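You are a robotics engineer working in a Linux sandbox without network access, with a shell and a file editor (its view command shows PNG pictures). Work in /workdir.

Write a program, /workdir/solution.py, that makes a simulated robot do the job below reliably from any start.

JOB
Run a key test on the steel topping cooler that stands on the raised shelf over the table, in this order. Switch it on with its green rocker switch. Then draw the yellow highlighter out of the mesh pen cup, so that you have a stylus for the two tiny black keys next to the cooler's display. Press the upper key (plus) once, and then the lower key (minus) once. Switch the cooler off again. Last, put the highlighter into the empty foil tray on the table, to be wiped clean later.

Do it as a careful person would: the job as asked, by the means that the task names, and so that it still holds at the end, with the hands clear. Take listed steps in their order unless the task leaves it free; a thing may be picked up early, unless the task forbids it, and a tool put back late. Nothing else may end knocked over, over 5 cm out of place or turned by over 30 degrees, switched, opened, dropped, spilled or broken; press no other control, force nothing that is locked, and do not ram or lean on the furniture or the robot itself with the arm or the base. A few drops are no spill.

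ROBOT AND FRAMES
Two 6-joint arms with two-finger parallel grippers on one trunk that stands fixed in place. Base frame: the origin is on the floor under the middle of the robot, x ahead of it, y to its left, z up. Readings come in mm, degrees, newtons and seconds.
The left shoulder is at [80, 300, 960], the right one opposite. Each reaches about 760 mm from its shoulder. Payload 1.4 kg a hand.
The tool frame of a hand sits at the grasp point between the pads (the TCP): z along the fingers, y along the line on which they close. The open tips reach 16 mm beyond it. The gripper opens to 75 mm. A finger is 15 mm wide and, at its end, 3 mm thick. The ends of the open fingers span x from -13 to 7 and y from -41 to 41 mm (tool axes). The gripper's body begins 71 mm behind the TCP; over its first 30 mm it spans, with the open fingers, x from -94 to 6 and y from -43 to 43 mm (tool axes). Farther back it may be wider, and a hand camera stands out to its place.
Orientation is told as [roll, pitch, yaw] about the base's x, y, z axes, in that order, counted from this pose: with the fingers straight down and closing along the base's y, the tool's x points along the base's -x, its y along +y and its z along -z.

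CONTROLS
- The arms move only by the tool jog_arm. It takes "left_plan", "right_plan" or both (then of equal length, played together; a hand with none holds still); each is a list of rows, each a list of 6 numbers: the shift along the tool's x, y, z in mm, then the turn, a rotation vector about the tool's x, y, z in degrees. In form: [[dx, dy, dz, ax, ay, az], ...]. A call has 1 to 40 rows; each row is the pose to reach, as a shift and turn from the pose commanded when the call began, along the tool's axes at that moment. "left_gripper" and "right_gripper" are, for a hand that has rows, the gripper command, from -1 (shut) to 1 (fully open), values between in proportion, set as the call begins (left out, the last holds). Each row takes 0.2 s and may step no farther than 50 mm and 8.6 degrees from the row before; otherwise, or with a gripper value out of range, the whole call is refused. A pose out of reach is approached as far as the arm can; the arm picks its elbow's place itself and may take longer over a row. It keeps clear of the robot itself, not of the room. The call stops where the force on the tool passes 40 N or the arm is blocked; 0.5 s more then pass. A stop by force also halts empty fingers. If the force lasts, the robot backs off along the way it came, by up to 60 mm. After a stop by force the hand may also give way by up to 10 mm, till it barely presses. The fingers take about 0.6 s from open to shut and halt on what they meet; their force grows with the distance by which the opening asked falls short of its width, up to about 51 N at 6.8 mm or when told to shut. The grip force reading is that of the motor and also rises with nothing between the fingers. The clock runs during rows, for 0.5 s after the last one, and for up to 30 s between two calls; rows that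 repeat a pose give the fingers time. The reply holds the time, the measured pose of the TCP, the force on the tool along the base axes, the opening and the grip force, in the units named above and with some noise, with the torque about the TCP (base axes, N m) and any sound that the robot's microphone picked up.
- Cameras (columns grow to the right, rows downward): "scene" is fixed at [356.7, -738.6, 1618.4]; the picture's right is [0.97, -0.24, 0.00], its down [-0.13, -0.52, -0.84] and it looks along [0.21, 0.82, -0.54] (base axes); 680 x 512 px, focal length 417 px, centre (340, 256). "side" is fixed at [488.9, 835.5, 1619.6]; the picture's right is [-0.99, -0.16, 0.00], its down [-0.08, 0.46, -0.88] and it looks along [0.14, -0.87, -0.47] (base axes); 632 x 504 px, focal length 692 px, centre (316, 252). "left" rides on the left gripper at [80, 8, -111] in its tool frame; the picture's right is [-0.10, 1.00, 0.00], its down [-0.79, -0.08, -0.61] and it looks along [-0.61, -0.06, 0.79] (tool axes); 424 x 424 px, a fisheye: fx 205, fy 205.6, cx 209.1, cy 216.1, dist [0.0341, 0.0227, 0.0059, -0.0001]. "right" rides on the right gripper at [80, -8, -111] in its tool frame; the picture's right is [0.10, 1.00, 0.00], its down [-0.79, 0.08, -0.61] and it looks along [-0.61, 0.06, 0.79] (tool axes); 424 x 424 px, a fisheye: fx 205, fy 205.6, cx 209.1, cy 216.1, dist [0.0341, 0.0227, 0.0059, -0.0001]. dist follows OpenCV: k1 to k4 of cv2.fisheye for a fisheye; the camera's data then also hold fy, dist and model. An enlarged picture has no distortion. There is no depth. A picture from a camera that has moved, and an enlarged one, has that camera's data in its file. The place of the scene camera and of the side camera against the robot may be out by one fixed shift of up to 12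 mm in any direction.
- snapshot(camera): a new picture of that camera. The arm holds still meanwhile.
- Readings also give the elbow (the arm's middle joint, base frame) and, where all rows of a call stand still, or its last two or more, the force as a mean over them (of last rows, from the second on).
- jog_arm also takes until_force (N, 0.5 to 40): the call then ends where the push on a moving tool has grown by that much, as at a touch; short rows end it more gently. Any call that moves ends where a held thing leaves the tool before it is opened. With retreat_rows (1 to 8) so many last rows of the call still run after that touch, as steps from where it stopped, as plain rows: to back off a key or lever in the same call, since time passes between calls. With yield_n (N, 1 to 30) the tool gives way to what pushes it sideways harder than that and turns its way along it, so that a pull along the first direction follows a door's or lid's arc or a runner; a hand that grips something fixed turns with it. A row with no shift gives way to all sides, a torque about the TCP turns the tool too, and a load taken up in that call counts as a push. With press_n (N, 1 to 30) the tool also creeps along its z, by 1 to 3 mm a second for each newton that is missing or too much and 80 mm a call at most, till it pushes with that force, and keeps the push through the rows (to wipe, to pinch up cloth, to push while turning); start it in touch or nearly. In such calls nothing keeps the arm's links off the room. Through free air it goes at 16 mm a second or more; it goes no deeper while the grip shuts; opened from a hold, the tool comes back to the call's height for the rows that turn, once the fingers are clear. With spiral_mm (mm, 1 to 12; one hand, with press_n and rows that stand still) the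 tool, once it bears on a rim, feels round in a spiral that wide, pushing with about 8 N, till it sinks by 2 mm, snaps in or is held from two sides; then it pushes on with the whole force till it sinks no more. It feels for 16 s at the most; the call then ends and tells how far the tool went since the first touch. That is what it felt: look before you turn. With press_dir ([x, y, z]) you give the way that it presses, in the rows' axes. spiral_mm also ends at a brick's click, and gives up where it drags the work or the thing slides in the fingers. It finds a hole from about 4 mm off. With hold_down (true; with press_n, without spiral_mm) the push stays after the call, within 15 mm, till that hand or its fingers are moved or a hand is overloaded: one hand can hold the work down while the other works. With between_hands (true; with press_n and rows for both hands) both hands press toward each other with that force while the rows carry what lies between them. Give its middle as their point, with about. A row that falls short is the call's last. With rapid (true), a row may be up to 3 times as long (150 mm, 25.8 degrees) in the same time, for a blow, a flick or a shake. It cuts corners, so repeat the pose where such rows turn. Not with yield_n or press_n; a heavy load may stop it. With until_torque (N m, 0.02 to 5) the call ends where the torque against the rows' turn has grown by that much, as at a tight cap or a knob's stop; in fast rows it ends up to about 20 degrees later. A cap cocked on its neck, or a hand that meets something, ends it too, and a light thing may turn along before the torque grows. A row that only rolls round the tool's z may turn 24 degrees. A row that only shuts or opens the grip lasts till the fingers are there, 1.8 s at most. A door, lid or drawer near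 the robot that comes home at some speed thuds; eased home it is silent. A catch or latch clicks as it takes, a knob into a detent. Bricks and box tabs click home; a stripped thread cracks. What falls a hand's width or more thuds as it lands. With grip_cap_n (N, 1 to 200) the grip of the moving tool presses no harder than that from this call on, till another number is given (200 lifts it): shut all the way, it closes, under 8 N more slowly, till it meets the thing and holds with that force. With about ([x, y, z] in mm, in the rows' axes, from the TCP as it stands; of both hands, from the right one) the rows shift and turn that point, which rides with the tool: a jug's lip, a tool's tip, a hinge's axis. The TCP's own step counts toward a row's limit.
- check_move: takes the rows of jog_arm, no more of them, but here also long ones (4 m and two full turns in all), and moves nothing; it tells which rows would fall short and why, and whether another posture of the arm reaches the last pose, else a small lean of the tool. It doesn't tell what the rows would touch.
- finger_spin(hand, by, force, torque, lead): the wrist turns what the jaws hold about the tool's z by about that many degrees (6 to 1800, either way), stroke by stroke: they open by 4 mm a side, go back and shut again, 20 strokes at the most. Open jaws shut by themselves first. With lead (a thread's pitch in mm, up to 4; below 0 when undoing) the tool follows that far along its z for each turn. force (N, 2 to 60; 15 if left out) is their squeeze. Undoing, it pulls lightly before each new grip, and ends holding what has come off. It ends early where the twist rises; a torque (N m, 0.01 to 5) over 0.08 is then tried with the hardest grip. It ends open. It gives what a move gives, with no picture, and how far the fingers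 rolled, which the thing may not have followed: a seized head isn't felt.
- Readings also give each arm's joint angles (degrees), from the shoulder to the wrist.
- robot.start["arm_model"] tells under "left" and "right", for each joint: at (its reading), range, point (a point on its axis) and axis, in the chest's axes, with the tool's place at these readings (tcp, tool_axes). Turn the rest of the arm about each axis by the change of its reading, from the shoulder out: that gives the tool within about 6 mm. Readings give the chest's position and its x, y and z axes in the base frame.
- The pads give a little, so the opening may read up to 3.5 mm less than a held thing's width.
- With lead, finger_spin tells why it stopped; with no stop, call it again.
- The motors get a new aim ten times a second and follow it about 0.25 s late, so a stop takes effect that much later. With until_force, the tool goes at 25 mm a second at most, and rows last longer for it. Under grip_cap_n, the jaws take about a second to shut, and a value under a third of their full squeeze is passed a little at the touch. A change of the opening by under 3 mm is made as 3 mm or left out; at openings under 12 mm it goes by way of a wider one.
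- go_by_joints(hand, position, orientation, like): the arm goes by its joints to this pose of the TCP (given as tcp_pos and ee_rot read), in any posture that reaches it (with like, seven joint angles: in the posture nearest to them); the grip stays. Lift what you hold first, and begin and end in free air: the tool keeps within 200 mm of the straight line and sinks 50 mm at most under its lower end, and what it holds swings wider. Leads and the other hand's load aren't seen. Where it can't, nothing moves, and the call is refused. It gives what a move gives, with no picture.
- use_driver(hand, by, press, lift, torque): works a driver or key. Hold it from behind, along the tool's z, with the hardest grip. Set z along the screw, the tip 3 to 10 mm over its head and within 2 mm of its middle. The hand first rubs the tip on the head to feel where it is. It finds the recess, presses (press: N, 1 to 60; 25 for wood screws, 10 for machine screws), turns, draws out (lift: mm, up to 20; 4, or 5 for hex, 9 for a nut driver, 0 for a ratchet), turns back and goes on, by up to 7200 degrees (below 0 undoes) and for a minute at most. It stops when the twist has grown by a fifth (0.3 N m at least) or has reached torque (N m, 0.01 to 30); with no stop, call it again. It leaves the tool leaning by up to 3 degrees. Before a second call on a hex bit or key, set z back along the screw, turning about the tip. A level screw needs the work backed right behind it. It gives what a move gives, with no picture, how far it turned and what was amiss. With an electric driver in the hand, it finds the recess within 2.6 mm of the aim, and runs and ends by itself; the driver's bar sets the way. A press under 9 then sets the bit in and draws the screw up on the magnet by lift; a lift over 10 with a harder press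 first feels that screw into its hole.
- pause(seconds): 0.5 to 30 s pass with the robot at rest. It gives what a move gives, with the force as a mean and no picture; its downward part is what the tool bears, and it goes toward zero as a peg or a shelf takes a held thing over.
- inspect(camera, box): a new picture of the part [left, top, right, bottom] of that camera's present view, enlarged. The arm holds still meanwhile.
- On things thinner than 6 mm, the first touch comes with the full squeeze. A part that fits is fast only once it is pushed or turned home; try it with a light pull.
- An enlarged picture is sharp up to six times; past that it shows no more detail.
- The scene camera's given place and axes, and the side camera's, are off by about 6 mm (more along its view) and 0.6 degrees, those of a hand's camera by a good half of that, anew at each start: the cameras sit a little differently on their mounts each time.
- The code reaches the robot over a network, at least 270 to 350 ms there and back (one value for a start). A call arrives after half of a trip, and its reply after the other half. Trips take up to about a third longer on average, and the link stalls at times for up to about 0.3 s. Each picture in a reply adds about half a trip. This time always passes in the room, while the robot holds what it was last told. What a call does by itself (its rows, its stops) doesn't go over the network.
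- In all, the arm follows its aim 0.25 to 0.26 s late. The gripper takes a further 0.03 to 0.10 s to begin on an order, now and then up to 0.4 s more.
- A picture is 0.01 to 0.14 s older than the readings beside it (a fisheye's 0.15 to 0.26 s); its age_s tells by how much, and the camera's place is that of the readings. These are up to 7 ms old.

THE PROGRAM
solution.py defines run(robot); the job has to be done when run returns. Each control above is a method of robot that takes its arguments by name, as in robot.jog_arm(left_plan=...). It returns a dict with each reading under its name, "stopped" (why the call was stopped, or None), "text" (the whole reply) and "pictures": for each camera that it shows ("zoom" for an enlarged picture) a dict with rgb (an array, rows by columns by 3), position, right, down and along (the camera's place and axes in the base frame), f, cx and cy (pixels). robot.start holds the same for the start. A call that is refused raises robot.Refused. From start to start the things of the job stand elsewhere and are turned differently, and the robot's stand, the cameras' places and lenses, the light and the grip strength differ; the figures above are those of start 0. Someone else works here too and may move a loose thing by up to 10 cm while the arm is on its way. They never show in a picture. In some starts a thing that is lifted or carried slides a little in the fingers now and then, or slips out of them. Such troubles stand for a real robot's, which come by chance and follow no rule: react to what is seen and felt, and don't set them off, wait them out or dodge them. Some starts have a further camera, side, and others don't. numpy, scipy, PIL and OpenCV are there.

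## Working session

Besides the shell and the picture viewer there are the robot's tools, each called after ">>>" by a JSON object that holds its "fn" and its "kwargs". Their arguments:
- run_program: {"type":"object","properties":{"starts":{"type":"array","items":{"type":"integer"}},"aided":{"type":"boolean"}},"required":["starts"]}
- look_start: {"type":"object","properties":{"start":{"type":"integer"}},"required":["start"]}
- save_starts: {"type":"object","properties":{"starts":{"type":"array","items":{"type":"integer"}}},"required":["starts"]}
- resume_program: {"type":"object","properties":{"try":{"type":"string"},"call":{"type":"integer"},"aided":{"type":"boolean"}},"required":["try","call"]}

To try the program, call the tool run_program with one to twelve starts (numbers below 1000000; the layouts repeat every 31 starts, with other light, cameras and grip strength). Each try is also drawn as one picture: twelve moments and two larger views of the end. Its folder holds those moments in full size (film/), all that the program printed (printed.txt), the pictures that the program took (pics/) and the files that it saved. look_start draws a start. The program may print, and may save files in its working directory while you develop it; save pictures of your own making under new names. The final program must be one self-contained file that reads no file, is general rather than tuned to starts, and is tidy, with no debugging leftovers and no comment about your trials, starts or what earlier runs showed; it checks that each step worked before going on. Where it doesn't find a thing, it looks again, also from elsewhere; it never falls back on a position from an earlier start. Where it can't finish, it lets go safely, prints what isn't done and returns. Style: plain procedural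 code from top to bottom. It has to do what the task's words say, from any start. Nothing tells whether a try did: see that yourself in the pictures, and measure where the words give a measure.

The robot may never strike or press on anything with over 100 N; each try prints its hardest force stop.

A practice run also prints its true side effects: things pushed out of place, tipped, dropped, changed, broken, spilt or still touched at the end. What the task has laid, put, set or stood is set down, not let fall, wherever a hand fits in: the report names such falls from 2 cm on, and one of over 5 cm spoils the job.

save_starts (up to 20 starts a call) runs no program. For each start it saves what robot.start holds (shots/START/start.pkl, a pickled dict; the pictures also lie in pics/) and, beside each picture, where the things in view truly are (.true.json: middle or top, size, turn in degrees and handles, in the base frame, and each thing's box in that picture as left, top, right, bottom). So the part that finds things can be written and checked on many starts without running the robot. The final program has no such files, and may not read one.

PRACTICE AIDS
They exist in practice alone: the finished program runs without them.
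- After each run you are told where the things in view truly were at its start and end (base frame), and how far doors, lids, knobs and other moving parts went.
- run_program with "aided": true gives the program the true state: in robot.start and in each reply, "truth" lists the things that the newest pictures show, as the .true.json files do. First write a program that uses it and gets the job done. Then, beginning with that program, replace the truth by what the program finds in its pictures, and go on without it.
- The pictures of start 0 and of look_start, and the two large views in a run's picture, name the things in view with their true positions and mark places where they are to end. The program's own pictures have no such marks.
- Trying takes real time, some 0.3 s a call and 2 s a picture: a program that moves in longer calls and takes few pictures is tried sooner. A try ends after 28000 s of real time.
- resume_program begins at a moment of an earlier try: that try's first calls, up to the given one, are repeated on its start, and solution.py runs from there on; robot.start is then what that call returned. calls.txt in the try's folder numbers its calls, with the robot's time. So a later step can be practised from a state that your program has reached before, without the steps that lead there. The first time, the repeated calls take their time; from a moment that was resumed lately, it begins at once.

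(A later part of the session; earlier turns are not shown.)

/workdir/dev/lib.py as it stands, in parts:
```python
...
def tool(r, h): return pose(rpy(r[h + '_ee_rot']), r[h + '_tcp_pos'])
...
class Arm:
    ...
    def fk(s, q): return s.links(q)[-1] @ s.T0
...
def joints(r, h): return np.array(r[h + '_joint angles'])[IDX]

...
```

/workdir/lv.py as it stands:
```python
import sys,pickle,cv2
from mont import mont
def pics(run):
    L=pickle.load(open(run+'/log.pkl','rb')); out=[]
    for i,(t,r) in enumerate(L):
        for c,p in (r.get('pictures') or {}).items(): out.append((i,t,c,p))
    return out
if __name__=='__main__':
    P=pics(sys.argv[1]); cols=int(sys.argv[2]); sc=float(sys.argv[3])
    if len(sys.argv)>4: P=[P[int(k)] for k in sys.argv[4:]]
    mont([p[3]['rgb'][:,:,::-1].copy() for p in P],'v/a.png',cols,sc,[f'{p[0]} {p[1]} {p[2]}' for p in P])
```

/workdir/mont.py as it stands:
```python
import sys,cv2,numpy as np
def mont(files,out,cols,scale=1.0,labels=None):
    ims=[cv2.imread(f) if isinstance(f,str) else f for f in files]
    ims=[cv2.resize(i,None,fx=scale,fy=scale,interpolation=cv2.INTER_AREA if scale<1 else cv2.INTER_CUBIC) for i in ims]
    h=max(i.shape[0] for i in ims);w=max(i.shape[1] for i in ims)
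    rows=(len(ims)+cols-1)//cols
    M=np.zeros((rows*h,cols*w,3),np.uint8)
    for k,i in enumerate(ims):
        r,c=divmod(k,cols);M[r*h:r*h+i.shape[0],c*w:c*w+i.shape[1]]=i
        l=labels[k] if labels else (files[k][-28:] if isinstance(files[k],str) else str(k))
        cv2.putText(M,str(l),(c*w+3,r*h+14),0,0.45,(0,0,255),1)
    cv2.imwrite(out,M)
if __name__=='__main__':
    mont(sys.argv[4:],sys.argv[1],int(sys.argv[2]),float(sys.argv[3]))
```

View /workdir/v/b.png

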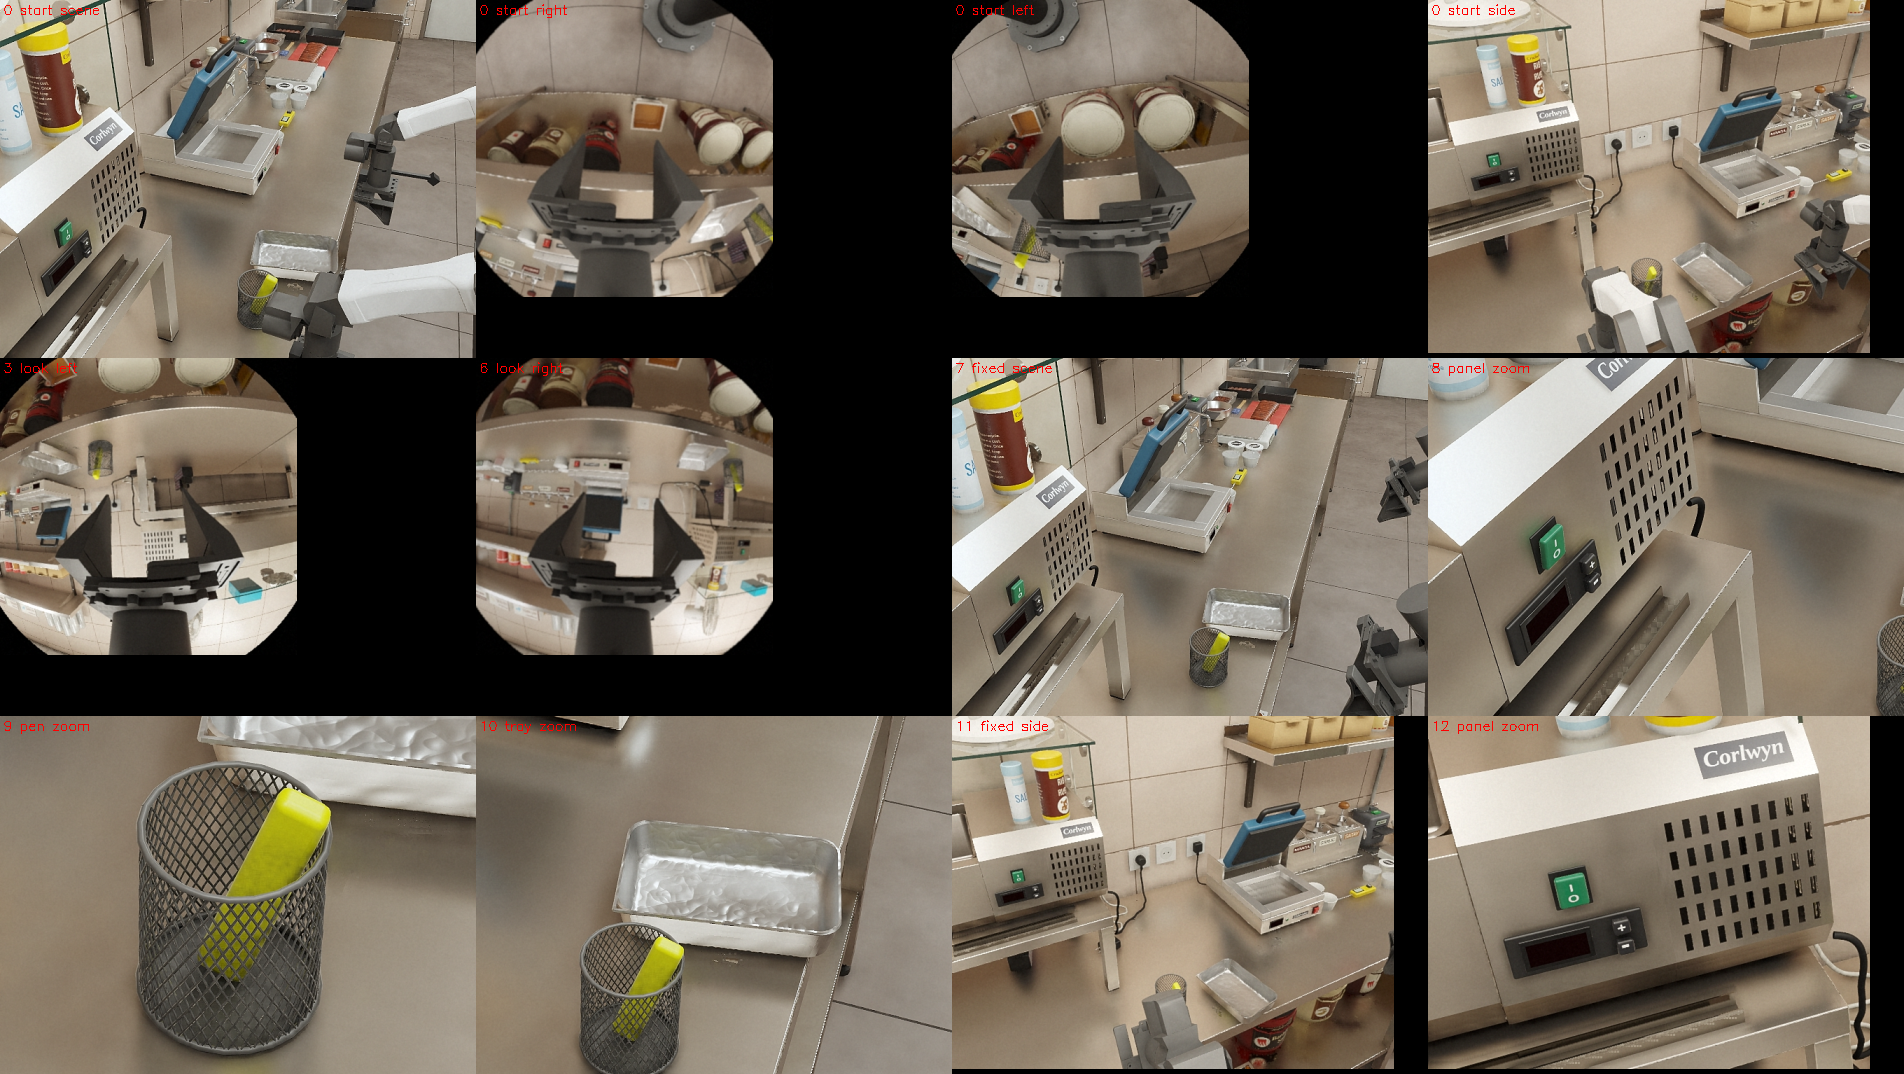

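View /workdir/v/a.png

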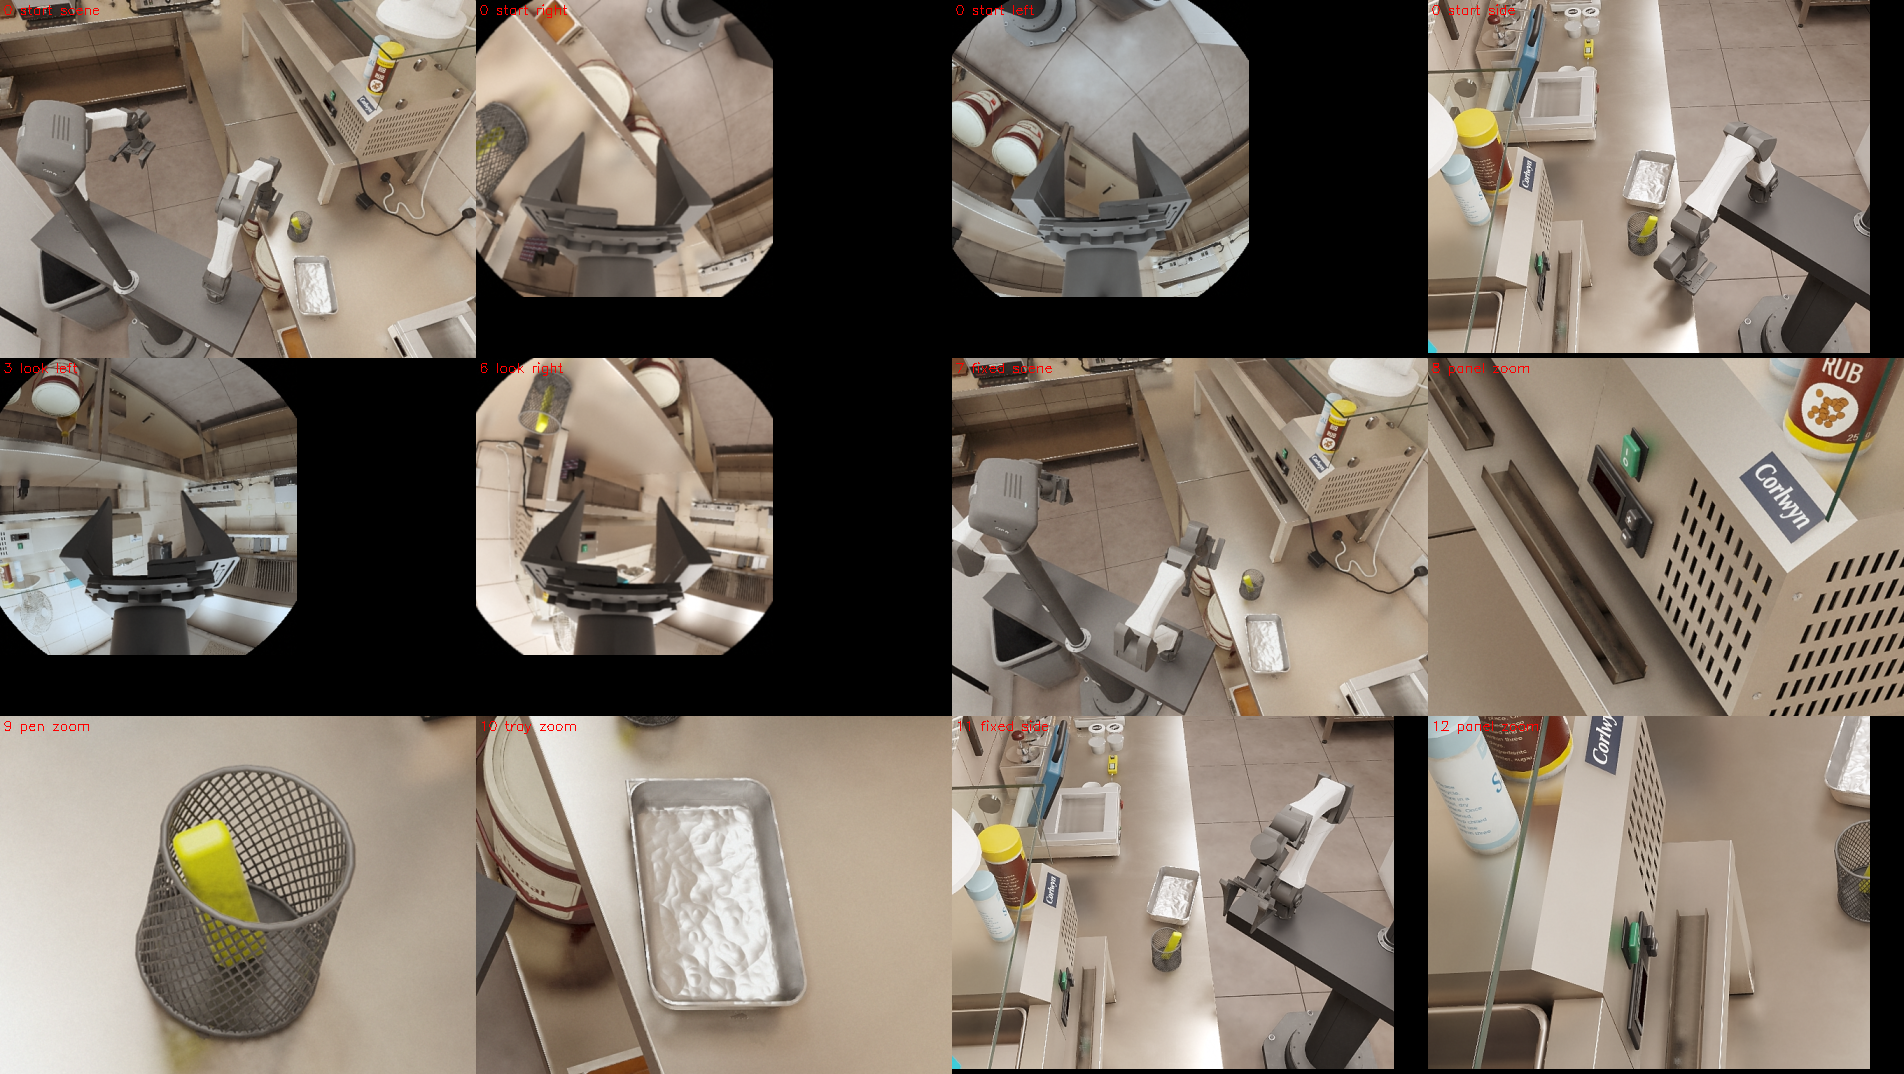

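```bash
cd /workdir; mkdir -p src; cat > src/a_geom.py <<'E'
import cv2
import numpy as np
from scipy import ndimage
from scipy.optimize import least_squares
from scipy.spatial.transform import Rotation

# ---------------------------------------------------------------- geometry (mm, degrees)

UP = np.array([0.0, 0.0, 1.0])
FINGERS_DOWN = np.diag([-1.0, 1.0, -1.0])


def unit(v):
    v = np.asarray(v, float)
    return v / (np.linalg.norm(v, axis=-1, keepdims=True) + 1e-12)


def length(v):
    return np.linalg.norm(v, axis=-1)


def turn(vector):
    return Rotation.from_rotvec(np.radians(vector)).as_matrix()


def turn_of(R):
    return np.degrees(Rotation.from_matrix(R).as_rotvec())


def pose(R, p):
    R, p = np.asarray(R, float), np.asarray(p, float)
    T = np.zeros(np.broadcast_shapes(R.shape[:-2], p.shape[:-1]) + (4, 4))
    T[..., :3, :3], T[..., :3, 3], T[..., 3, 3] = R, p, 1
    return T


def shift(p):
    return pose(np.eye(3), p)


def step(d):
    """The pose of a shift d[:3] and a turn d[3:]."""
    d = np.asarray(d, float)
    return pose(turn(d[..., 3:]), d[..., :3])


def step_of(T):
    return np.concatenate([T[..., :3, 3], turn_of(T[..., :3, :3])], -1)


def inv(T):
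    return np.linalg.inv(T)


def carry(T, points):
    """Points of a frame, told in its parent; T may be a stack of poses."""
    points = np.asarray(points, float)
    moved = np.atleast_2d(points) @ np.swapaxes(T[..., :3, :3], -1, -2) + T[..., None, :3, 3]
    return moved if points.ndim > 1 else moved[..., 0, :]


def axes(z, y):
    """The orientation with this z axis and a y axis as near to y as can be."""
    z = unit(z)
    x = unit(np.cross(y, z))
    return np.stack([x, np.cross(z, x), z], -1)


def grid(*ranges):
    return np.stack(np.meshgrid(*ranges, indexing="ij"), -1).reshape(-1, len(ranges)).astype(float)


def angle(a, b):
    return np.degrees(np.arccos(np.clip(np.sum(unit(a) * unit(b), -1), -1, 1)))

E
cat > src/b_cam.py <<'E'

# ---------------------------------------------------------------- pictures

def camera_pose(picture):
    R = np.c_[picture["right"], picture["down"], picture["along"]]
    return pose(Rotation.from_matrix(R).as_matrix(), picture["position"])


def fisheye_radius(picture, theta):
    k = picture["dist"]
    return theta * np.polyval([k[3], k[2], k[1], k[0], 1], theta ** 2)


def pixels(picture, points):
    """Where points of the camera's frame show (column, row)."""
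    xy, z = points[..., :2], points[..., 2:]
    if picture.get("model") == "fisheye":
        r = length(xy)[..., None] + 1e-9
        xy = xy / r * fisheye_radius(picture, np.arctan2(r, z))
    else:
        xy = xy / np.maximum(z, 1e-3)
    return xy * [picture["f"], picture.get("fy", picture["f"])] + [picture["cx"] - 0.5, picture["cy"] - 0.5]


def rays(picture, uv):
    """Unit directions, in the camera's frame, of these pixels."""
    xy = (np.asarray(uv, float) + 0.5 - [picture["cx"], picture["cy"]]) / [picture["f"], picture.get("fy", picture["f"])]
    r = length(xy)[..., None] + 1e-9
    if picture.get("model") == "fisheye":
        table = np.linspace(0, 1.6, 400)
        theta = np.interp(r, fisheye_radius(picture, table), table)
    else:
        theta = np.arctan(r)
    return np.concatenate([xy / r * np.sin(theta), np.cos(theta)], -1)


def inside(picture, uv, margin=2):
    rows, columns = picture["rgb"].shape[:2]
    return np.all((uv >= margin) & (uv <= [columns - 1 - margin, rows - 1 - margin]), -1)


def sample(image, uv):
    return ndimage.map_coordinates(image, [uv[..., 1], uv[..., 0]], order=1, mode="nearest")


def colours(picture, blur=0.7):
    return cv2.GaussianBlur(picture["rgb"].astype(np.float32), (0, 0), blur)


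def brightness(picture, blur=0.7):
    return colours(picture, blur).mean(2)


def blobs(mask, least):
    """The connected patches of a mask as arrays of pixels, the largest first."""
    count, labels, stats, _ = cv2.connectedComponentsWithStats(mask.astype(np.uint8))
    order = sorted(range(1, count), key=lambda i: -stats[i, cv2.CC_STAT_AREA])
    return [np.argwhere(labels == i)[:, ::-1] for i in order[:12] if stats[i, cv2.CC_STAT_AREA] >= least]


def outline(picture, T, parts, spacing=3.0, trim=0.0):
    """Points on the silhouettes of convex parts, their outward normals in the picture and their part numbers."""
    points, ahead, owner = [], [], []
    for number, part in enumerate(parts):
        seen = carry(T, part)
        flat = seen @ axes(seen.mean(0), [0.01, 1, 0])
        hull = cv2.convexHull((1000 * flat[:, :2] / flat[:, 2:]).astype(np.float32), returnPoints=False).ravel()
        ring = np.r_[hull, hull[0]]
        sides = length(np.diff(pixels(picture, seen[ring]), axis=0)) + 1e-9
        ends = np.r_[0, np.cumsum(sides)]
        at = np.arange(spacing / 2, ends[-1], max(spacing, ends[-1] / 400))
        side = np.searchsorted(ends, at) - 1
        keep = np.minimum(at - ends[side], ends[side + 1] - at) >= trim
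        at, side = at[keep], side[keep]
        first, last = part[ring[side]], part[ring[side + 1]]
        points.append(first + (last - first) * ((at - ends[side]) / sides[side])[:, None])
        ahead.append(unit(last - first))
        owner.append(np.full(len(at), number))
    points, ahead = np.concatenate(points), np.concatenate(ahead)
    tangent = unit(pixels(picture, carry(T, points + 0.05 * ahead)) - pixels(picture, carry(T, points)))
    return points, tangent[:, ::-1] * [1, -1], np.concatenate(owner)


def find_edges(image, uv, normals, reach):
    """Along each normal, the place where the image rises most steeply, and that rise."""
    offsets = np.arange(-reach - 1, reach + 1.01, 0.5)
    profile = sample(image, uv[:, None] + offsets[:, None] * normals[:, None])
    rise = ndimage.gaussian_filter1d(profile, 1.2, axis=1, order=1, mode="nearest") * 2
    best = 1 + np.argmax((rise * (1 - 0.3 * np.abs(offsets) / (reach + 1)))[:, 1:-1], 1)
    before, peak, after = (rise[np.arange(len(uv)), best + k] for k in (-1, 0, 1))
    fine = np.clip(0.5 * (before - after) / np.minimum(before - 2 * peak + after, -1e-6), -1, 1)
    return uv + (offsets[best] + 0.5 * fine)[:, None] * normals, np.where(np.abs(offsets[best]) <= reach, peak, 0)

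E
cat > dev/cal_panel.py <<'E'
import sys,pickle; sys.path.insert(0,'.')
exec(open('src/a_geom.py').read()); exec(open('src/b_cam.py').read())
from lv import pics
from mont import mont
names='xp vy0 vdy vz0 vdz vw vh by0 by1 bz0 bz1 bx fw fh fx rw rh rx'.split()
p0=np.array([8,-85,-15,28,-27,2.6,8,-49,59,-69,-31,2,14,17,6,11,14,-3.])
def rocker(p,ang=-7):
    d=dict(zip(names,p)); P=grid([d['rx']-2,3],[-d['rw'],d['rw']],[-d['rh'],d['rh']])
    return P@turn([0,ang,0]).T+[2,0,0]
def parts(p):
    d=dict(zip(names,p)); out=[grid([d['bx'],d['xp']],[d['by0'],d['by1']],[d['bz0'],d['bz1']])]
    for i in range(9):
        for j in range(5): out.append(grid([d['xp']],[-d['vw'],d['vw']],[-d['vh'],d['vh']])+[0,d['vy0']+i*d['vdy'],d['vz0']+j*d['vdz']])
    return out
def green(pic):
    c=colours(pic); return (c[...,1]-c[...,0])/(c[...,1]+c[...,0]+20)*(c[...,1]>c[...,2])
dark=np.r_[grid([8],-85-15*np.arange(9),28-27*np.arange(5)),grid([3],np.linspace(-44,54,12),[-64,-50,-36])]
light=np.r_[grid([8],-77.5-15*np.arange(10),28-27*np.arange(5)),grid([8],[-70,-60],28-27*np.arange(5)),grid([8],-85-15*np.arange(9),[42,14.5,-39.5]),grid([8],np.linspace(-44,54,8),[-76,-24]),grid([8],[65,-56],[-64,-50,-36])]
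def detect(pic,yaw):
    C=camera_pose(pic); g=brightness(pic,1.0); best=(-9,None)
    for b in blobs(green(pic)>0.2,12)[:3]:
        ray=rays(pic,b.mean(0))
        G=grid(np.geomspace(120,1500,200),yaw+np.array([-6,0,6]),[-5,0,5],np.arange(-8,9,2))
        R=C[:3,:3].T@turn(G[:,1:2]*UP)@turn(G[:,2:3]*[0,1,0])@turn(G[:,3:4]*[1,0,0])
        T=pose(R,G[:,:1]*ray); P=np.r_[dark,light]; t=np.r_[-np.ones(len(dark)),np.ones(len(light))]; t=unit(t-t.mean())
        uv=pixels(pic,carry(T,P)); v=sample(g,uv); ok=inside(pic,uv); m=(v*ok).sum(1,keepdims=True)/(ok.sum(1,keepdims=True)+1e-6)
        s=unit((v-m)*ok)@t; i=np.argmax(s)
        if s[i]>best[0]: best=(s[i],T[i])
    return best
def fit(pic,T,p):
    g=brightness(pic); sc=pic['f']/length(T[:3,3])
    for reach in (4,2.5,1.5,1.2):
        P,N,own=outline(pic,T,parts(p),2.0*max(1,sc),1.0*max(1,sc)); uv=pixels(pic,carry(T,P))
        E,s=find_edges(g,uv,N,round(reach*max(1,sc)*2)/2); ok=inside(pic,E,3)&(s>0.35*np.percentile(s,75))
        P,N,E,own=P[ok],N[ok],E[ok],own[ok]
        f=lambda d:np.sum((pixels(pic,carry(T@step(d[:6]),P))-E)*N,1)+d[6]
        r=least_squares(f,np.zeros(7),loss='cauchy',f_scale=0.4); T=T@step(r.x[:6])
    return T,P,N,E,own,np.median(np.abs(r.fun)),r.x[6]
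if __name__=='__main__':
    D=[]
    for s in (1,2,3,4,5,30):
        run=f'runs/004_start{s}'; L=pickle.load(open(run+'/log.pkl','rb')); tr={x['name']:x for x in L[0][1]['truth']}
        sw=tr['topping cooler power switch']; yaw=np.degrees(np.arctan2(-sw['axis'][0],sw['axis'][1])); W=pose(turn(yaw*UP),sw['centre'])
        last=None
        for tag,r in L:
            if tag=='view': last=r
            if tag not in('panel','hand','handzoom'): continue
            pic=list(r['pictures'].values())[0]
            sc,T=detect(pic,yaw)
            if T is None or sc<0.5: print(s,tag,'fail',sc); continue
            T,P,N,E,own,med,grow=fit(pic,T,p0)
            Ct=W@inv(T); C=camera_pose(pic)
            print(s,tag,round(sc,2),len(P),round(med,2),round(grow,2),(Ct[:3,3]-C[:3,3]).round(1),turn_of(Ct[:3,:3]@C[:3,:3].T).round(1),round(length(T[:3,3])/length(W[:3,3]-C[:3,3]),4))
            D.append(dict(s=s,tag=tag,pic=pic,T=T,W=W,P=P,N=N,E=E,own=own,r=last))
    pickle.dump(D,open('v/panel.pkl','wb'))
E
time python3 dev/cal_panel.py
```

```text
1 panel 0.84 794 0.12 0.26 [-67.7 -22.6  10.5] [ 0.2 -1.3  0.1] 1.0494
1 panel 0.67 467 0.14 0.25 [14.2 20.6 34.9] [-0.4 -0.1 -0.9] 1.0478
1 hand 0.68 321 0.11 0.21 [-8.6 19.3 13. ] [ 1.6  1.8 -1.2] 1.0389
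1 hand fail -9
1 handzoom 0.91 1058 0.22 0.3 [-3.  13.5  2.5] [ 1.4  1.3 -2. ] 1.0347
1 hand 0.82 533 0.22 0.04 [-7.8 13.7 13.3] [ 2.6  2.5 -1.9] 1.0327
1 handzoom 0.81 756 0.35 0.31 [-11.   11.5  24.2] [ 4.2  4.  -1.2] 1.029
1 hand 0.71 378 0.19 0.24 [4.2 6.  5.7] [ 1.6  1.2 -2.4] 1.0098
1 handzoom 0.79 509 0.21 -0.08 [5.4 4.5 3.4] [ 1.   1.1 -2.6] 1.0047
1 hand 0.87 553 0.16 0.14 [1.8 7.9 5.9] [ 2.   1.2 -2.5] 1.0144
1 handzoom 0.93 1024 0.19 -0.04 [2.3 7.3 6.6] [ 2.2  1.1 -2.6] 1.0104
1 hand 0.83 573 0.21 -0.03 [-5.2 14.3 11.7] [ 2.1  2.3 -1.7] 1.0386
1 handzoom 0.82 897 0.24 0.98 [11.  18.   2.1] [ 0.4  1.4 -5.1] 1.0001
1 hand 0.85 390 0.13 0.08 [-32.   -5.   -3.2] [-0.4  1.3  2.4] 1.0702
1 hand fail -9
2 panel 0.95 695 0.11 0.46 [-19.2  43.6  -1. ] [-1.2 -0.8 -1.5] 1.0442
2 panel fail 0.46448526685053243
2 hand 0.65 297 0.17 0.25 [-31.3  12.8  18.3] [ 0.3  0.4 -0.7] 1.0683
2 hand 0.93 564 0.14 0.03 [-24.3   6.5   9.1] [ 0.4  0.2 -1.1] 1.0709
2 handzoom 0.94 1069 0.26 0.22 [-23.6   6.7   9.7] [ 0.5  0.2 -1.2] 1.0676
2 hand 0.79 478 0.18 0.07 [-32.7   5.8  15.6] [-0.2  2.  -1.2] 1.0925
2 handzoom 0.81 598 0.14 0.21 [-30.7   4.2   0.3] [-1.2 -1.2 -1. ] 1.0993
2 hand 0.77 394 0.12 0.28 [-23.   11.1   2.6] [-0.8 -1.3 -1.4] 1.1001
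2 handzoom 0.86 580 0.21 -0.03 [-20.1  11.6   6.1] [-0.2 -0.8 -1.7] 1.0872
2 hand 0.74 463 0.14 0.26 [-14.6  10.7   8.3] [ 0.5 -0.8 -1.3] 1.0612
2 handzoom 0.83 991 0.17 0.0 [-13.6  10.3   8.1] [ 0.3 -0.9 -1.3] 1.0574
2 hand 0.82 495 0.18 -0.01 [-19.5  21.1  11.8] [-0.2  0.3 -4.8] 1.0528
2 handzoom 0.84 1084 0.25 0.89 [-20.1  17.3  10.8] [-0.3  0.2 -4. ] 1.0576
2 hand 0.84 354 0.11 0.14 [-32.4 -23.7  -9.1] [-1.2 -1.9  2.9] 1.0974
2 hand fail -9
3 panel 0.89 566 0.15 0.44 [-15.   28.7  -0.1] [-0.8 -0.5  0.1] 1.0341
3 panel 0.94 767 0.16 0.7 [-68.6  33.1 -17.6] [-0.7 -3.1 -1.4] 1.054
3 hand 0.65 272 0.13 0.15 [-18.1  13.1  20.2] [ 1.   4.6 -2.2] 1.0301
3 hand 0.96 574 0.14 0.08 [-10.8   9.9   3.1] [ 1.6  3.2 -1. ] 1.0312
3 handzoom 0.96 973 0.23 0.42 [-10.2   9.8   3.5] [ 1.7  3.2 -1. ] 1.0284
3 hand 0.86 508 0.2 0.1 [-14.4   3.8  21.9] [ 1.8  6.4 -1.5] 1.0237
3 handzoom 0.8 555 0.12 0.47 [-12.3   0.3   3.5] [ 1.1  2.3 -0.9] 1.0353
3 hand 0.81 432 0.11 0.19 [-2.3  3.4  1.2] [ 0.7  1.9 -0.7] 1.012
3 handzoom 0.86 514 0.12 0.22 [-0.6  4.   1.3] [ 0.6  1.8 -0.9] 1.0056
3 hand 0.81 515 0.13 0.23 [-0.8  7.5  4. ] [ 1.1  1.8 -1.4] 1.0103
3 handzoom 0.89 939 0.2 0.15 [-0.6  7.3  4.9] [ 1.2  1.9 -1.4] 1.0081
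3 hand 0.8 488 0.22 0.22 [-10.1   3.6   8.7] [ 1.1  5.4 -0.5] 1.0241
3 handzoom 0.79 774 0.23 1.28 [-2.3 16.3 -2.6] [ 0.6  2.8 -3.7] 0.991
3 hand 0.87 374 0.12 0.06 [-15.8 -23.5 -11.7] [0.6 1.8 2.8] 1.0717
3 hand fail -9
4 panel 0.88 639 0.1 0.53 [-54.7  28.4  11.1] [ 0.2 -1.1 -1. ] 1.0585
4 panel 0.55 528 0.08 0.31 [ 36.4 -48.6  60. ] [ 0.  -0.2 -0.1] 1.0645
4 hand 0.6 261 0.15 0.17 [-20.9 -15.4  16.5] [-4.2  2.8  0.7] 1.0516
4 hand 0.95 592 0.16 0.04 [-10.5 -10.6  -0.9] [-3.6  1.3  0.2] 1.0533
4 handzoom 0.96 996 0.24 0.36 [-10.3  -9.8  -0.5] [-3.5  1.4  0.1] 1.0504
4 hand 0.84 491 0.21 0.07 [-14.6 -15.9  13.8] [-3.9  3.3 -0.3] 1.059
4 handzoom 0.82 550 0.12 0.38 [-10.6 -15.8  -6.4] [-1.7 -0.6  0.1] 1.0701
4 hand 0.78 431 0.13 0.19 [-5.7 -2.4 -8.7] [-3.  -0.8 -0.7] 1.0325
4 handzoom 0.86 579 0.16 0.11 [-4.7 -0.8 -7.9] [-2.9 -0.7 -0.9] 1.0258
4 hand 0.77 483 0.13 0.2 [-3.7 -3.2 -1.6] [-3.5  0.6 -0.4] 1.0191
4 handzoom 0.85 855 0.17 0.1 [-3.  -2.7 -1.2] [-3.4  0.6 -0.5] 1.0154
4 hand 0.81 512 0.22 0.13 [-6.6 -9.1 13.2] [-5.4  2.5 -0.3] 1.0336
4 handzoom 0.81 828 0.23 1.2 [-7.7 -3.7  2.6] [-4.3  0.6 -1.5] 1.0257
4 hand 0.85 370 0.11 0.06 [  6.4 -36.1 -12.3] [-3.2 -0.2  3.9] 1.0871
4 hand fail 0.31814565665505057
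5 panel 0.77 572 0.12 0.21 [-12.7  55.4   0.2] [-2.2 -0.3 -0.8] 1.045
5 panel 0.9 614 0.14 0.53 [-51.5  14.6  29.1] [-0.6 -1.3 -0.5] 1.0674
5 hand 0.54 243 0.18 0.19 [-26.9   9.2  16.1] [ 3.8  7.1 -2.1] 1.0555
5 hand 0.93 573 0.17 0.05 [-12.2   4.   -7.4] [ 4.2  5.5 -0.8] 1.0562
5 handzoom 0.97 988 0.26 0.05 [-11.    4.6  -7.2] [ 4.4  5.4 -1. ] 1.0516
5 hand 0.83 511 0.16 0.06 [-15.2   3.   14.9] [ 4.8  8.3 -0.7] 1.0319
5 handzoom 0.8 501 0.1 0.25 [-14.6  -5.4  -0. ] [3.9 5.1 1. ] 1.0521
5 hand 0.75 470 0.12 0.27 [ 1.6  4.5 -1. ] [3.9 4.3 0.2] 1.0006
5 handzoom 0.86 587 0.17 -0.03 [ 3.3  4.7 -1.9] [3.7 4.1 0.1] 0.9952
5 hand 0.73 496 0.14 0.31 [-1.9  7.2 -7.8] [ 3.4  3.4 -0.8] 1.028
5 handzoom 0.83 846 0.16 0.03 [-0.6  7.1 -6.4] [ 3.5  3.5 -0.9] 1.0214
5 hand 0.8 492 0.1 -0.04 [ -5.5  -5.7 -11.5] [ 2.9  3.4 -0.3] 1.0356
5 handzoom 0.83 1018 0.27 0.87 [-0.3  4.7 -6.6] [ 3.2  4.4 -2.7] 0.9999
5 hand 0.7 340 0.11 0.16 [-16.4 -16.1 -29. ] [4.1 2.6 0.7] 1.0847
5 hand fail -9
30 panel 0.71 468 0.14 0.2 [-39.5  14.8  32.1] [-0.9 -0.8  0. ] 1.0699
30 panel 0.7 695 0.24 0.19 [  30.3 -109.8  -30.7] [2.7 0.2 0.9] 1.0648
30 hand 0.63 276 0.14 0.18 [-34.4  -7.5   9.2] [-1.7  1.9 -1.7] 1.0721
30 hand 0.95 558 0.13 0.05 [-24.1  -4.3  -5.7] [-0.9  1.8 -1. ] 1.0864
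30 handzoom 0.96 1044 0.24 0.27 [-23.5  -3.6  -5.3] [-0.8  1.8 -1.1] 1.0827
30 hand 0.83 478 0.19 0.07 [-29.2 -11.2  14.1] [-2.5  4.  -1.5] 1.0756
30 handzoom 0.81 678 0.36 0.41 [-25.7 -15.2  19.2] [-3.2  4.6 -0.5] 1.0761
30 hand 0.79 392 0.09 0.24 [-23.5   1.6  -5.8] [-0.8 -0.  -1. ] 1.091
30 handzoom 0.85 565 0.2 0.07 [-22.    4.2  -1.3] [-0.8  0.9 -1.3] 1.0783
30 hand 0.78 473 0.14 0.26 [-20.3   6.8  -7.1] [-0.3  0.7 -1.5] 1.0787
30 handzoom 0.89 892 0.15 0.07 [-20.2   6.9  -6.1] [-0.3  0.8 -1.5] 1.077
30 hand 0.81 506 0.19 0.12 [-18.8 -16.2   7. ] [-2.1  2.  -0.6] 1.0869
30 handzoom 0.81 851 0.23 1.11 [-19.6 -10.5  -0.5] [-1.5  0.8 -1.7] 1.0758
30 hand 0.84 356 0.1 0.09 [ -1.9 -39.1 -18. ] [-0.3 -0.6  2.9] 1.1051
30 hand fail -9
real	0m40.742s
user	0m47.197s
sys	0m4.732s
```

```bash
cd /workdir; cat > dev/cal2.py <<'E'
import sys; sys.path.insert(0,'dev')
import cal_panel as cp
from cal_panel import *
from scipy.sparse import lil_matrix
old=cp.parts
def parts(p):
    d=dict(zip(names,p)); return old(p)+[grid([d['fx'],d['xp']],[-d['fw'],d['fw']],[-d['fh'],d['fh']])]
cp.parts=parts
D=pickle.load(open('v/panel.pkl','rb')); D=[d for d in D if d['tag']!='hand']
p=p0/1.055
for d in D: d['T'][:3,3]/=1.055
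for it in range(4):
    pr=parts(p); lo=np.array([x.min(0) for x in pr]); hi=np.array([x.max(0) for x in pr])
    H=np.eye(len(p))*1e-3; g=np.zeros(len(p)); H[0,0]+=1e6; meds=[]; sc=[]
    for d in D:
        T,P,N,E,own,med,grow=fit(d['pic'],d['T'],p); d['T']=T; meds.append(med)
        fr=(P-lo[own])/np.maximum(hi[own]-lo[own],1e-9); C=camera_pose(d['pic']); dist=length(d['W'][:3,3]-C[:3,3])
        def f(x):
            q=parts(p+x[7:]); l=np.array([a.min(0) for a in q]); h=np.array([a.max(0) for a in q]); TT=T@step(x[:6])
            r=np.sum((pixels(d['pic'],carry(TT,l[own]+fr*(h[own]-l[own])))-E)*N,1)+x[6]+grow
            return np.r_[r,(length(TT[:3,3])-dist)/8*(d['tag']=='panel'),(x[6]+grow)*3]
        x=np.zeros(7+len(p)); r=f(x); J=np.array([(f(x+1e-3*e)-r)/1e-3 for e in np.eye(len(x))]).T
        w=1/(1+(r/0.5)**2); w[-2:]=1; A=J.T@(J*w[:,None]); b=J.T@(r*w)
        K=np.linalg.solve(A[:7,:7],A[:7,7:]); H+=A[7:,7:]-A[7:,:7]@K; g+=b[7:]-K.T@b[:7]; d['K']=K
        if d['tag']=='panel': sc.append(length(T[:3,3])/dist)
    dp=-np.linalg.solve(H,g); p=p+dp
    for d in D: d['T']=d['T']@step((-d['K']@dp)[:6])
    print(np.mean(meds),np.round(sc,3)); 
print(dict(zip(names,p.round(2).tolist())))
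pickle.dump((p,D),open('v/panel2.pkl','wb'))
ims=[]
for d in [D[i] for i in (8,10,11,14)]:
    yy,zz=np.meshgrid(np.arange(30,-50,-1/6),np.arange(25,-75,-1/6))
    u=pixels(d['pic'],carry(d['T'],np.c_[np.full(yy.size,-4),yy.ravel(),zz.ravel()])).reshape(*yy.shape,2).astype(np.float32)
    im=cv2.remap(d['pic']['rgb'][:,:,::-1].copy(),u,None,cv2.INTER_CUBIC); im=(255*(im/255)**0.6).astype(np.uint8)
    im[30::60,::3]=(0,255,255); im[::3,::60]=(0,255,255); ims.append(im)
mont(ims,'v/a.png',4)
E
time python3 dev/cal2.py
```

```text
0.18916476848019417 [0.996 0.992 0.99  0.98  0.999 1.003 1.03  0.993 1.011 1.013 0.999]
0.14981727978782122 [0.993 1.005 0.998 0.985 0.993 1.008 1.017 0.999 1.001 1.004 1.001]
0.10664144018529745 [0.993 0.998 1.002 0.987 0.992 1.01  0.987 1.    1.    0.998 1.003]
0.09924524979643956 [0.996 1.001 1.004 0.989 0.994 1.013 0.992 1.003 1.002 0.999 1.006]
{'xp': 7.58, 'vy0': -80.84, 'vdy': -14.01, 'vz0': 28.88, 'vdz': -25.98, 'vw': 2.93, 'vh': 8.42, 'by0': -47.68, 'by1': 56.71, 'bz0': -67.38, 'bz1': -30.7, 'bx': 4.33, 'fw': 13.88, 'fh': 16.4, 'fx': 5.71, 'rw': 10.43, 'rh': 13.27, 'rx': -2.84}
real	0m13.674s
user	0m13.894s
sys	0m0.132s
```

View /workdir/v/a.png

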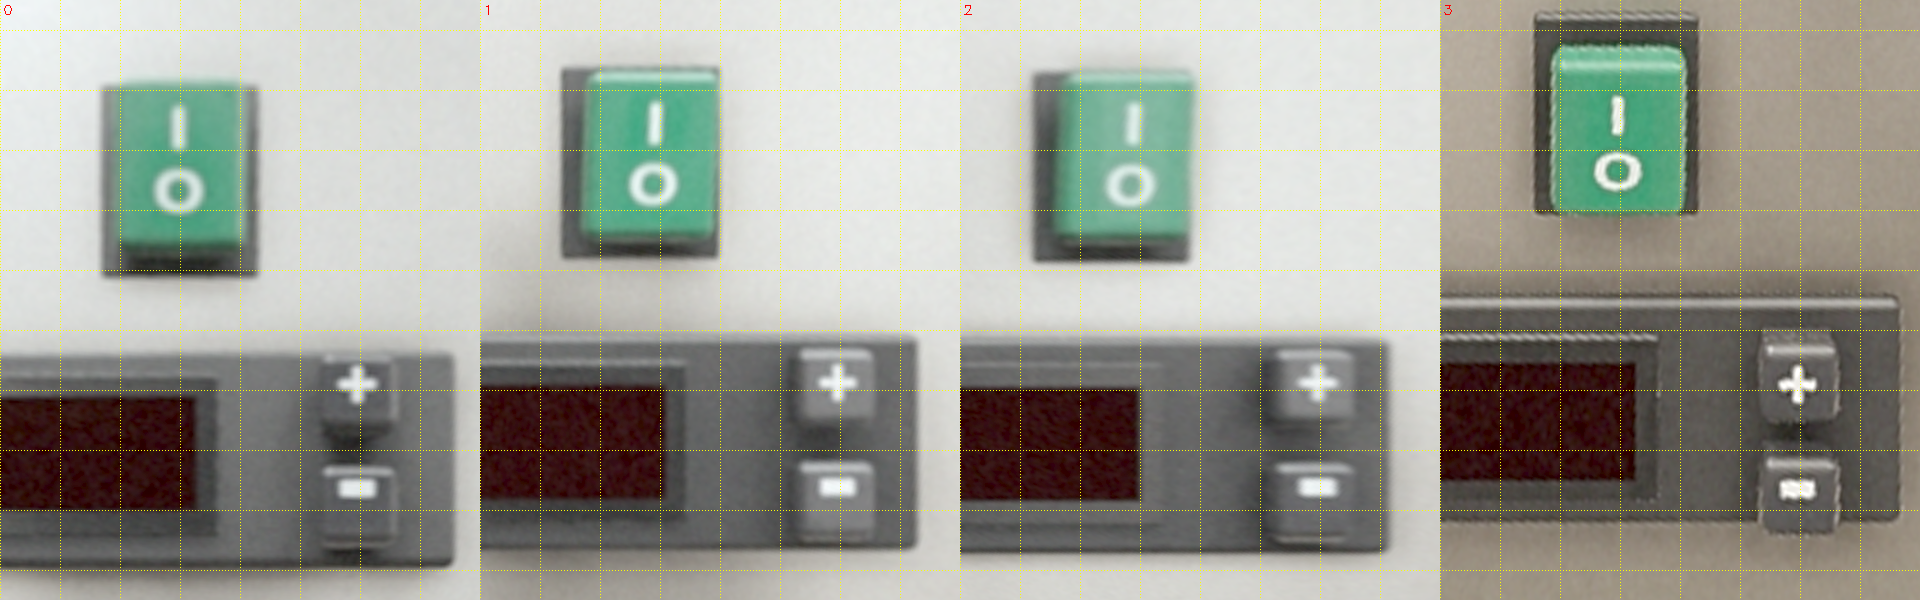

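```bash
cd /workdir
cat > dev/cal3.py <<'E'
import sys; sys.path.insert(0,'dev')
import cal_panel as cp
from cal_panel import *
import lib
old=cp.parts
def parts(p):
    d=dict(zip(names,p)); return old(p)+[grid([d['fx'],d['xp']],[-d['fw'],d['fw']],[-d['fh'],d['fh']])]
cp.parts=parts
p,_=pickle.load(open('v/panel2.pkl','rb'))
D=pickle.load(open('v/panel.pkl','rb')); D=[d for d in D if d['tag']!='panel']
for d in D:
    d['T'][:3,3]/=1.055; d['T']=fit(d['pic'],fit(d['pic'],d['T'],p)[0],p)[0]
pickle.dump(D,open('v/panel3.pkl','wb'))
dd=[]
for a,b in zip(D,D[1:]):
    if b['tag']=='handzoom' and a['r'] is b['r']: dd.append(np.r_[b['T'][:3,3]-a['T'][:3,3],turn_of(b['T'][:3,:3]@a['T'][:3,:3].T)])
print('zoom-snap',np.mean(dd,0).round(2),np.std(dd,0).round(2))
np.set_printoptions(linewidth=200,suppress=True)
for s in (1,2,3,4,5,30):
    st=pickle.load(open(f'shots/{s}/start.pkl','rb')); h='right' if s==1 else 'left'; a=lib.Arm(st,h)
    V=[d for d in D if d['s']==s and d['tag']=='hand']
    def f(x):
        out=[]
        for d in V:
            q=lib.joints(d['r'],h); C=a.fk(q+x[:6])@inv(a.fk(q))@camera_pose(d['pic'])@step(x[6:12])
            e=step_of(inv(d['W']@step(x[12:]))@C@d['T']); out.append(e*[1,1,1,3,3,3])
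        return np.r_[np.concatenate(out),x[:6]/3,x[6:12]/[2,2,2,.3,.3,.3],x[12:]/[1,.5,.5,.1,.1,.3]]
    r=least_squares(f,np.zeros(18)); e=r.fun[:-18].reshape(-1,6)/[1,1,1,3,3,3]
    print(s,r.x.round(1),'rms',np.sqrt((e**2).mean(0)).round(1))
    if s in(2,5):
        for d,ee in zip(V,e):
            Tt=d['W']@inv(d['T'])@inv(camera_pose(d['pic']))@lib.tool(d['r'],h); Tr=lib.tool(d['r'],h)
            print('   ',lib.joints(d['r'],h),'tcp err',(Tt[:3,3]-Tr[:3,3]).round(1),turn_of(Tt[:3,:3]@Tr[:3,:3].T).round(1),'res',ee.round(1))
E
time python3 dev/cal3.py
```

```text
zoom-snap [ 0.16  0.3  -0.5  -0.    0.09 -0.05] [0.12 0.17 0.42 0.16 0.2  0.13]
1 [-0.   0.3 -0.3  0.   0.4 -1.1  0.4 -0.9  3.8 -0.2 -0.1 -0.2  0.2 -0.1  0.  -0.  -0.   0.4] rms [1.1 1.2 0.4 0.1 0.2 0.2]
2 [ 0.4 -1.5  1.6 -1.8  0.8  0.6 -0.   1.6 -5.  -0.4  0.1  0.   1.3 -0.1  0.3 -0.1  0.1  0.3] rms [1.  1.2 0.6 0.2 0.3 0.3]
    [ 16.3   6.4  80.8  23.7 100.9   4.1] tcp err [-11.4   0.6   5.6] [-1.2 -2.9  0.8] res [ 2.2 -1.3 -1.1  0.4  0.6 -0.5]
    [ 15.2  20.   79.9 -20.4 100.5  -1.6] tcp err [-13.2   1.1   6.8] [-1.  -2.1 -0.3] res [-0.5  1.3  0.2 -0.1 -0.1  0.3]
    [ 36.1  47.7  43.9 -20.1 145.2 -74.8] tcp err [-14.7   2.7   3.9] [-1.4 -2.1 -0.2] res [ 1.  -1.5  0.7 -0.2  0.3 -0.2]
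    [ 20.   30.4  84.1 -44.2 104.6 -95.4] tcp err [-15.9   2.7   6. ] [-1.2 -1.8 -0.5] res [ 0.2  1.2  0.2 -0.1  0.1 -0. ]
    [  3.   19.4  71.4 -12.   64.  -15.5] tcp err [-11.5   2.6   6.1] [-0.8 -2.  -0.3] res [-0.4  0.4  0.6 -0.1  0.   0.2]
    [  8.4  20.1  90.1 -36.2  93.5  88.5] tcp err [-14.4   2.4   7.1] [-0.8 -1.7  0.1] res [-0.7 -1.5  0.4 -0.4 -0.   0.2]
    [ 29.4  13.6 103.5 -26.5 114.5  41. ] tcp err [-13.2   3.9   6.1] [-1.2 -2.   0.1] res [-0.5  0.9  0.3 -0.2  0.1  0.3]
3 [ 0.   0.4 -0.4  1.2 -0.1 -0.9  2.1 -1.   4.6 -0.3 -0.1 -0.2 -0.8 -0.  -0.   0.   0.   0. ] rms [0.5 0.9 0.6 0.1 0.2 0.1]
4 [ 0.6 -0.1  0.4  1.3  1.3  2.1  2.3 -0.9  1.3 -0.2  0.3  0.1 -0.4  0.1  0.2  0.   0.1 -0.3] rms [0.8 0.7 0.7 0.1 0.3 0.2]
5 [ 0.2  1.  -1.1  3.1  0.  -2.3 -3.4 -3.9  0.6  0.1 -0.3 -0.  -0.9  0.1  0.1 -0.1  0.1 -0.2] rms [0.9 1.  1.  0.2 0.2 0.3]
    [ 7.5 -3.  90.9 22.3 98.8  2.7] tcp err [ -1.   -4.9 -16.3] [ 2.7  2.6 -0.8] res [ 2.  -0.4 -1.1  0.   0.5 -0.4]
    [  6.1   9.9  92.1 -22.9  97.7  -0.8] tcp err [  8.8  -6.2 -17.3] [ 3.   3.2 -0.1] res [-0.3  2.1  0.6 -0.1 -0.1  0.2]
    [ 29.7  33.   69.5 -29.9 145.3 -74.5] tcp err [  8.2  -1.1 -11.5] [3.8 4.  0.5] res [-0.6 -0.6 -1.3 -0.1 -0.  -0.2]
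    [ 11.7  21.2  97.1 -47.6 102.9 -94.5] tcp err [ 12.2  -1.7 -15.1] [2.9 3.2 1.3] res [ 0.1  0.2  0.7  0.1  0.  -0.5]
    [ -7.1  10.4  83.3 -15.8  60.1 -14.5] tcp err [  9.   -4.2 -18.1] [2.  2.1 0.1] res [-0.9  0.4  1.5  0.   0.1  0. ]
    [ -1.   11.3 101.3 -38.4  90.6  89.5] tcp err [ 12.   -4.3 -10.7] [2.8 2.7 0.1] res [-1.  -0.2 -0.5 -0.3  0.1  0.4]
    [ 22.    4.3 114.7 -28.9 113.4  40.9] tcp err [  6.2  -3.5 -16.8] [ 4.1  2.5 -0.6] res [-0.2 -1.3  0.4 -0.3  0.2  0.3]
30 [-0.6  0.1  0.4 -0.3 -0.2  0.4  1.  -0.8 -7.8 -0.3 -0.2 -0.3  1.  -0.   0.1  0.2  0.1  0.3] rms [0.7 1.  0.7 0.3 0.4 0.2]
real	0m10.126s
user	0m10.046s
sys	0m0.268s
```

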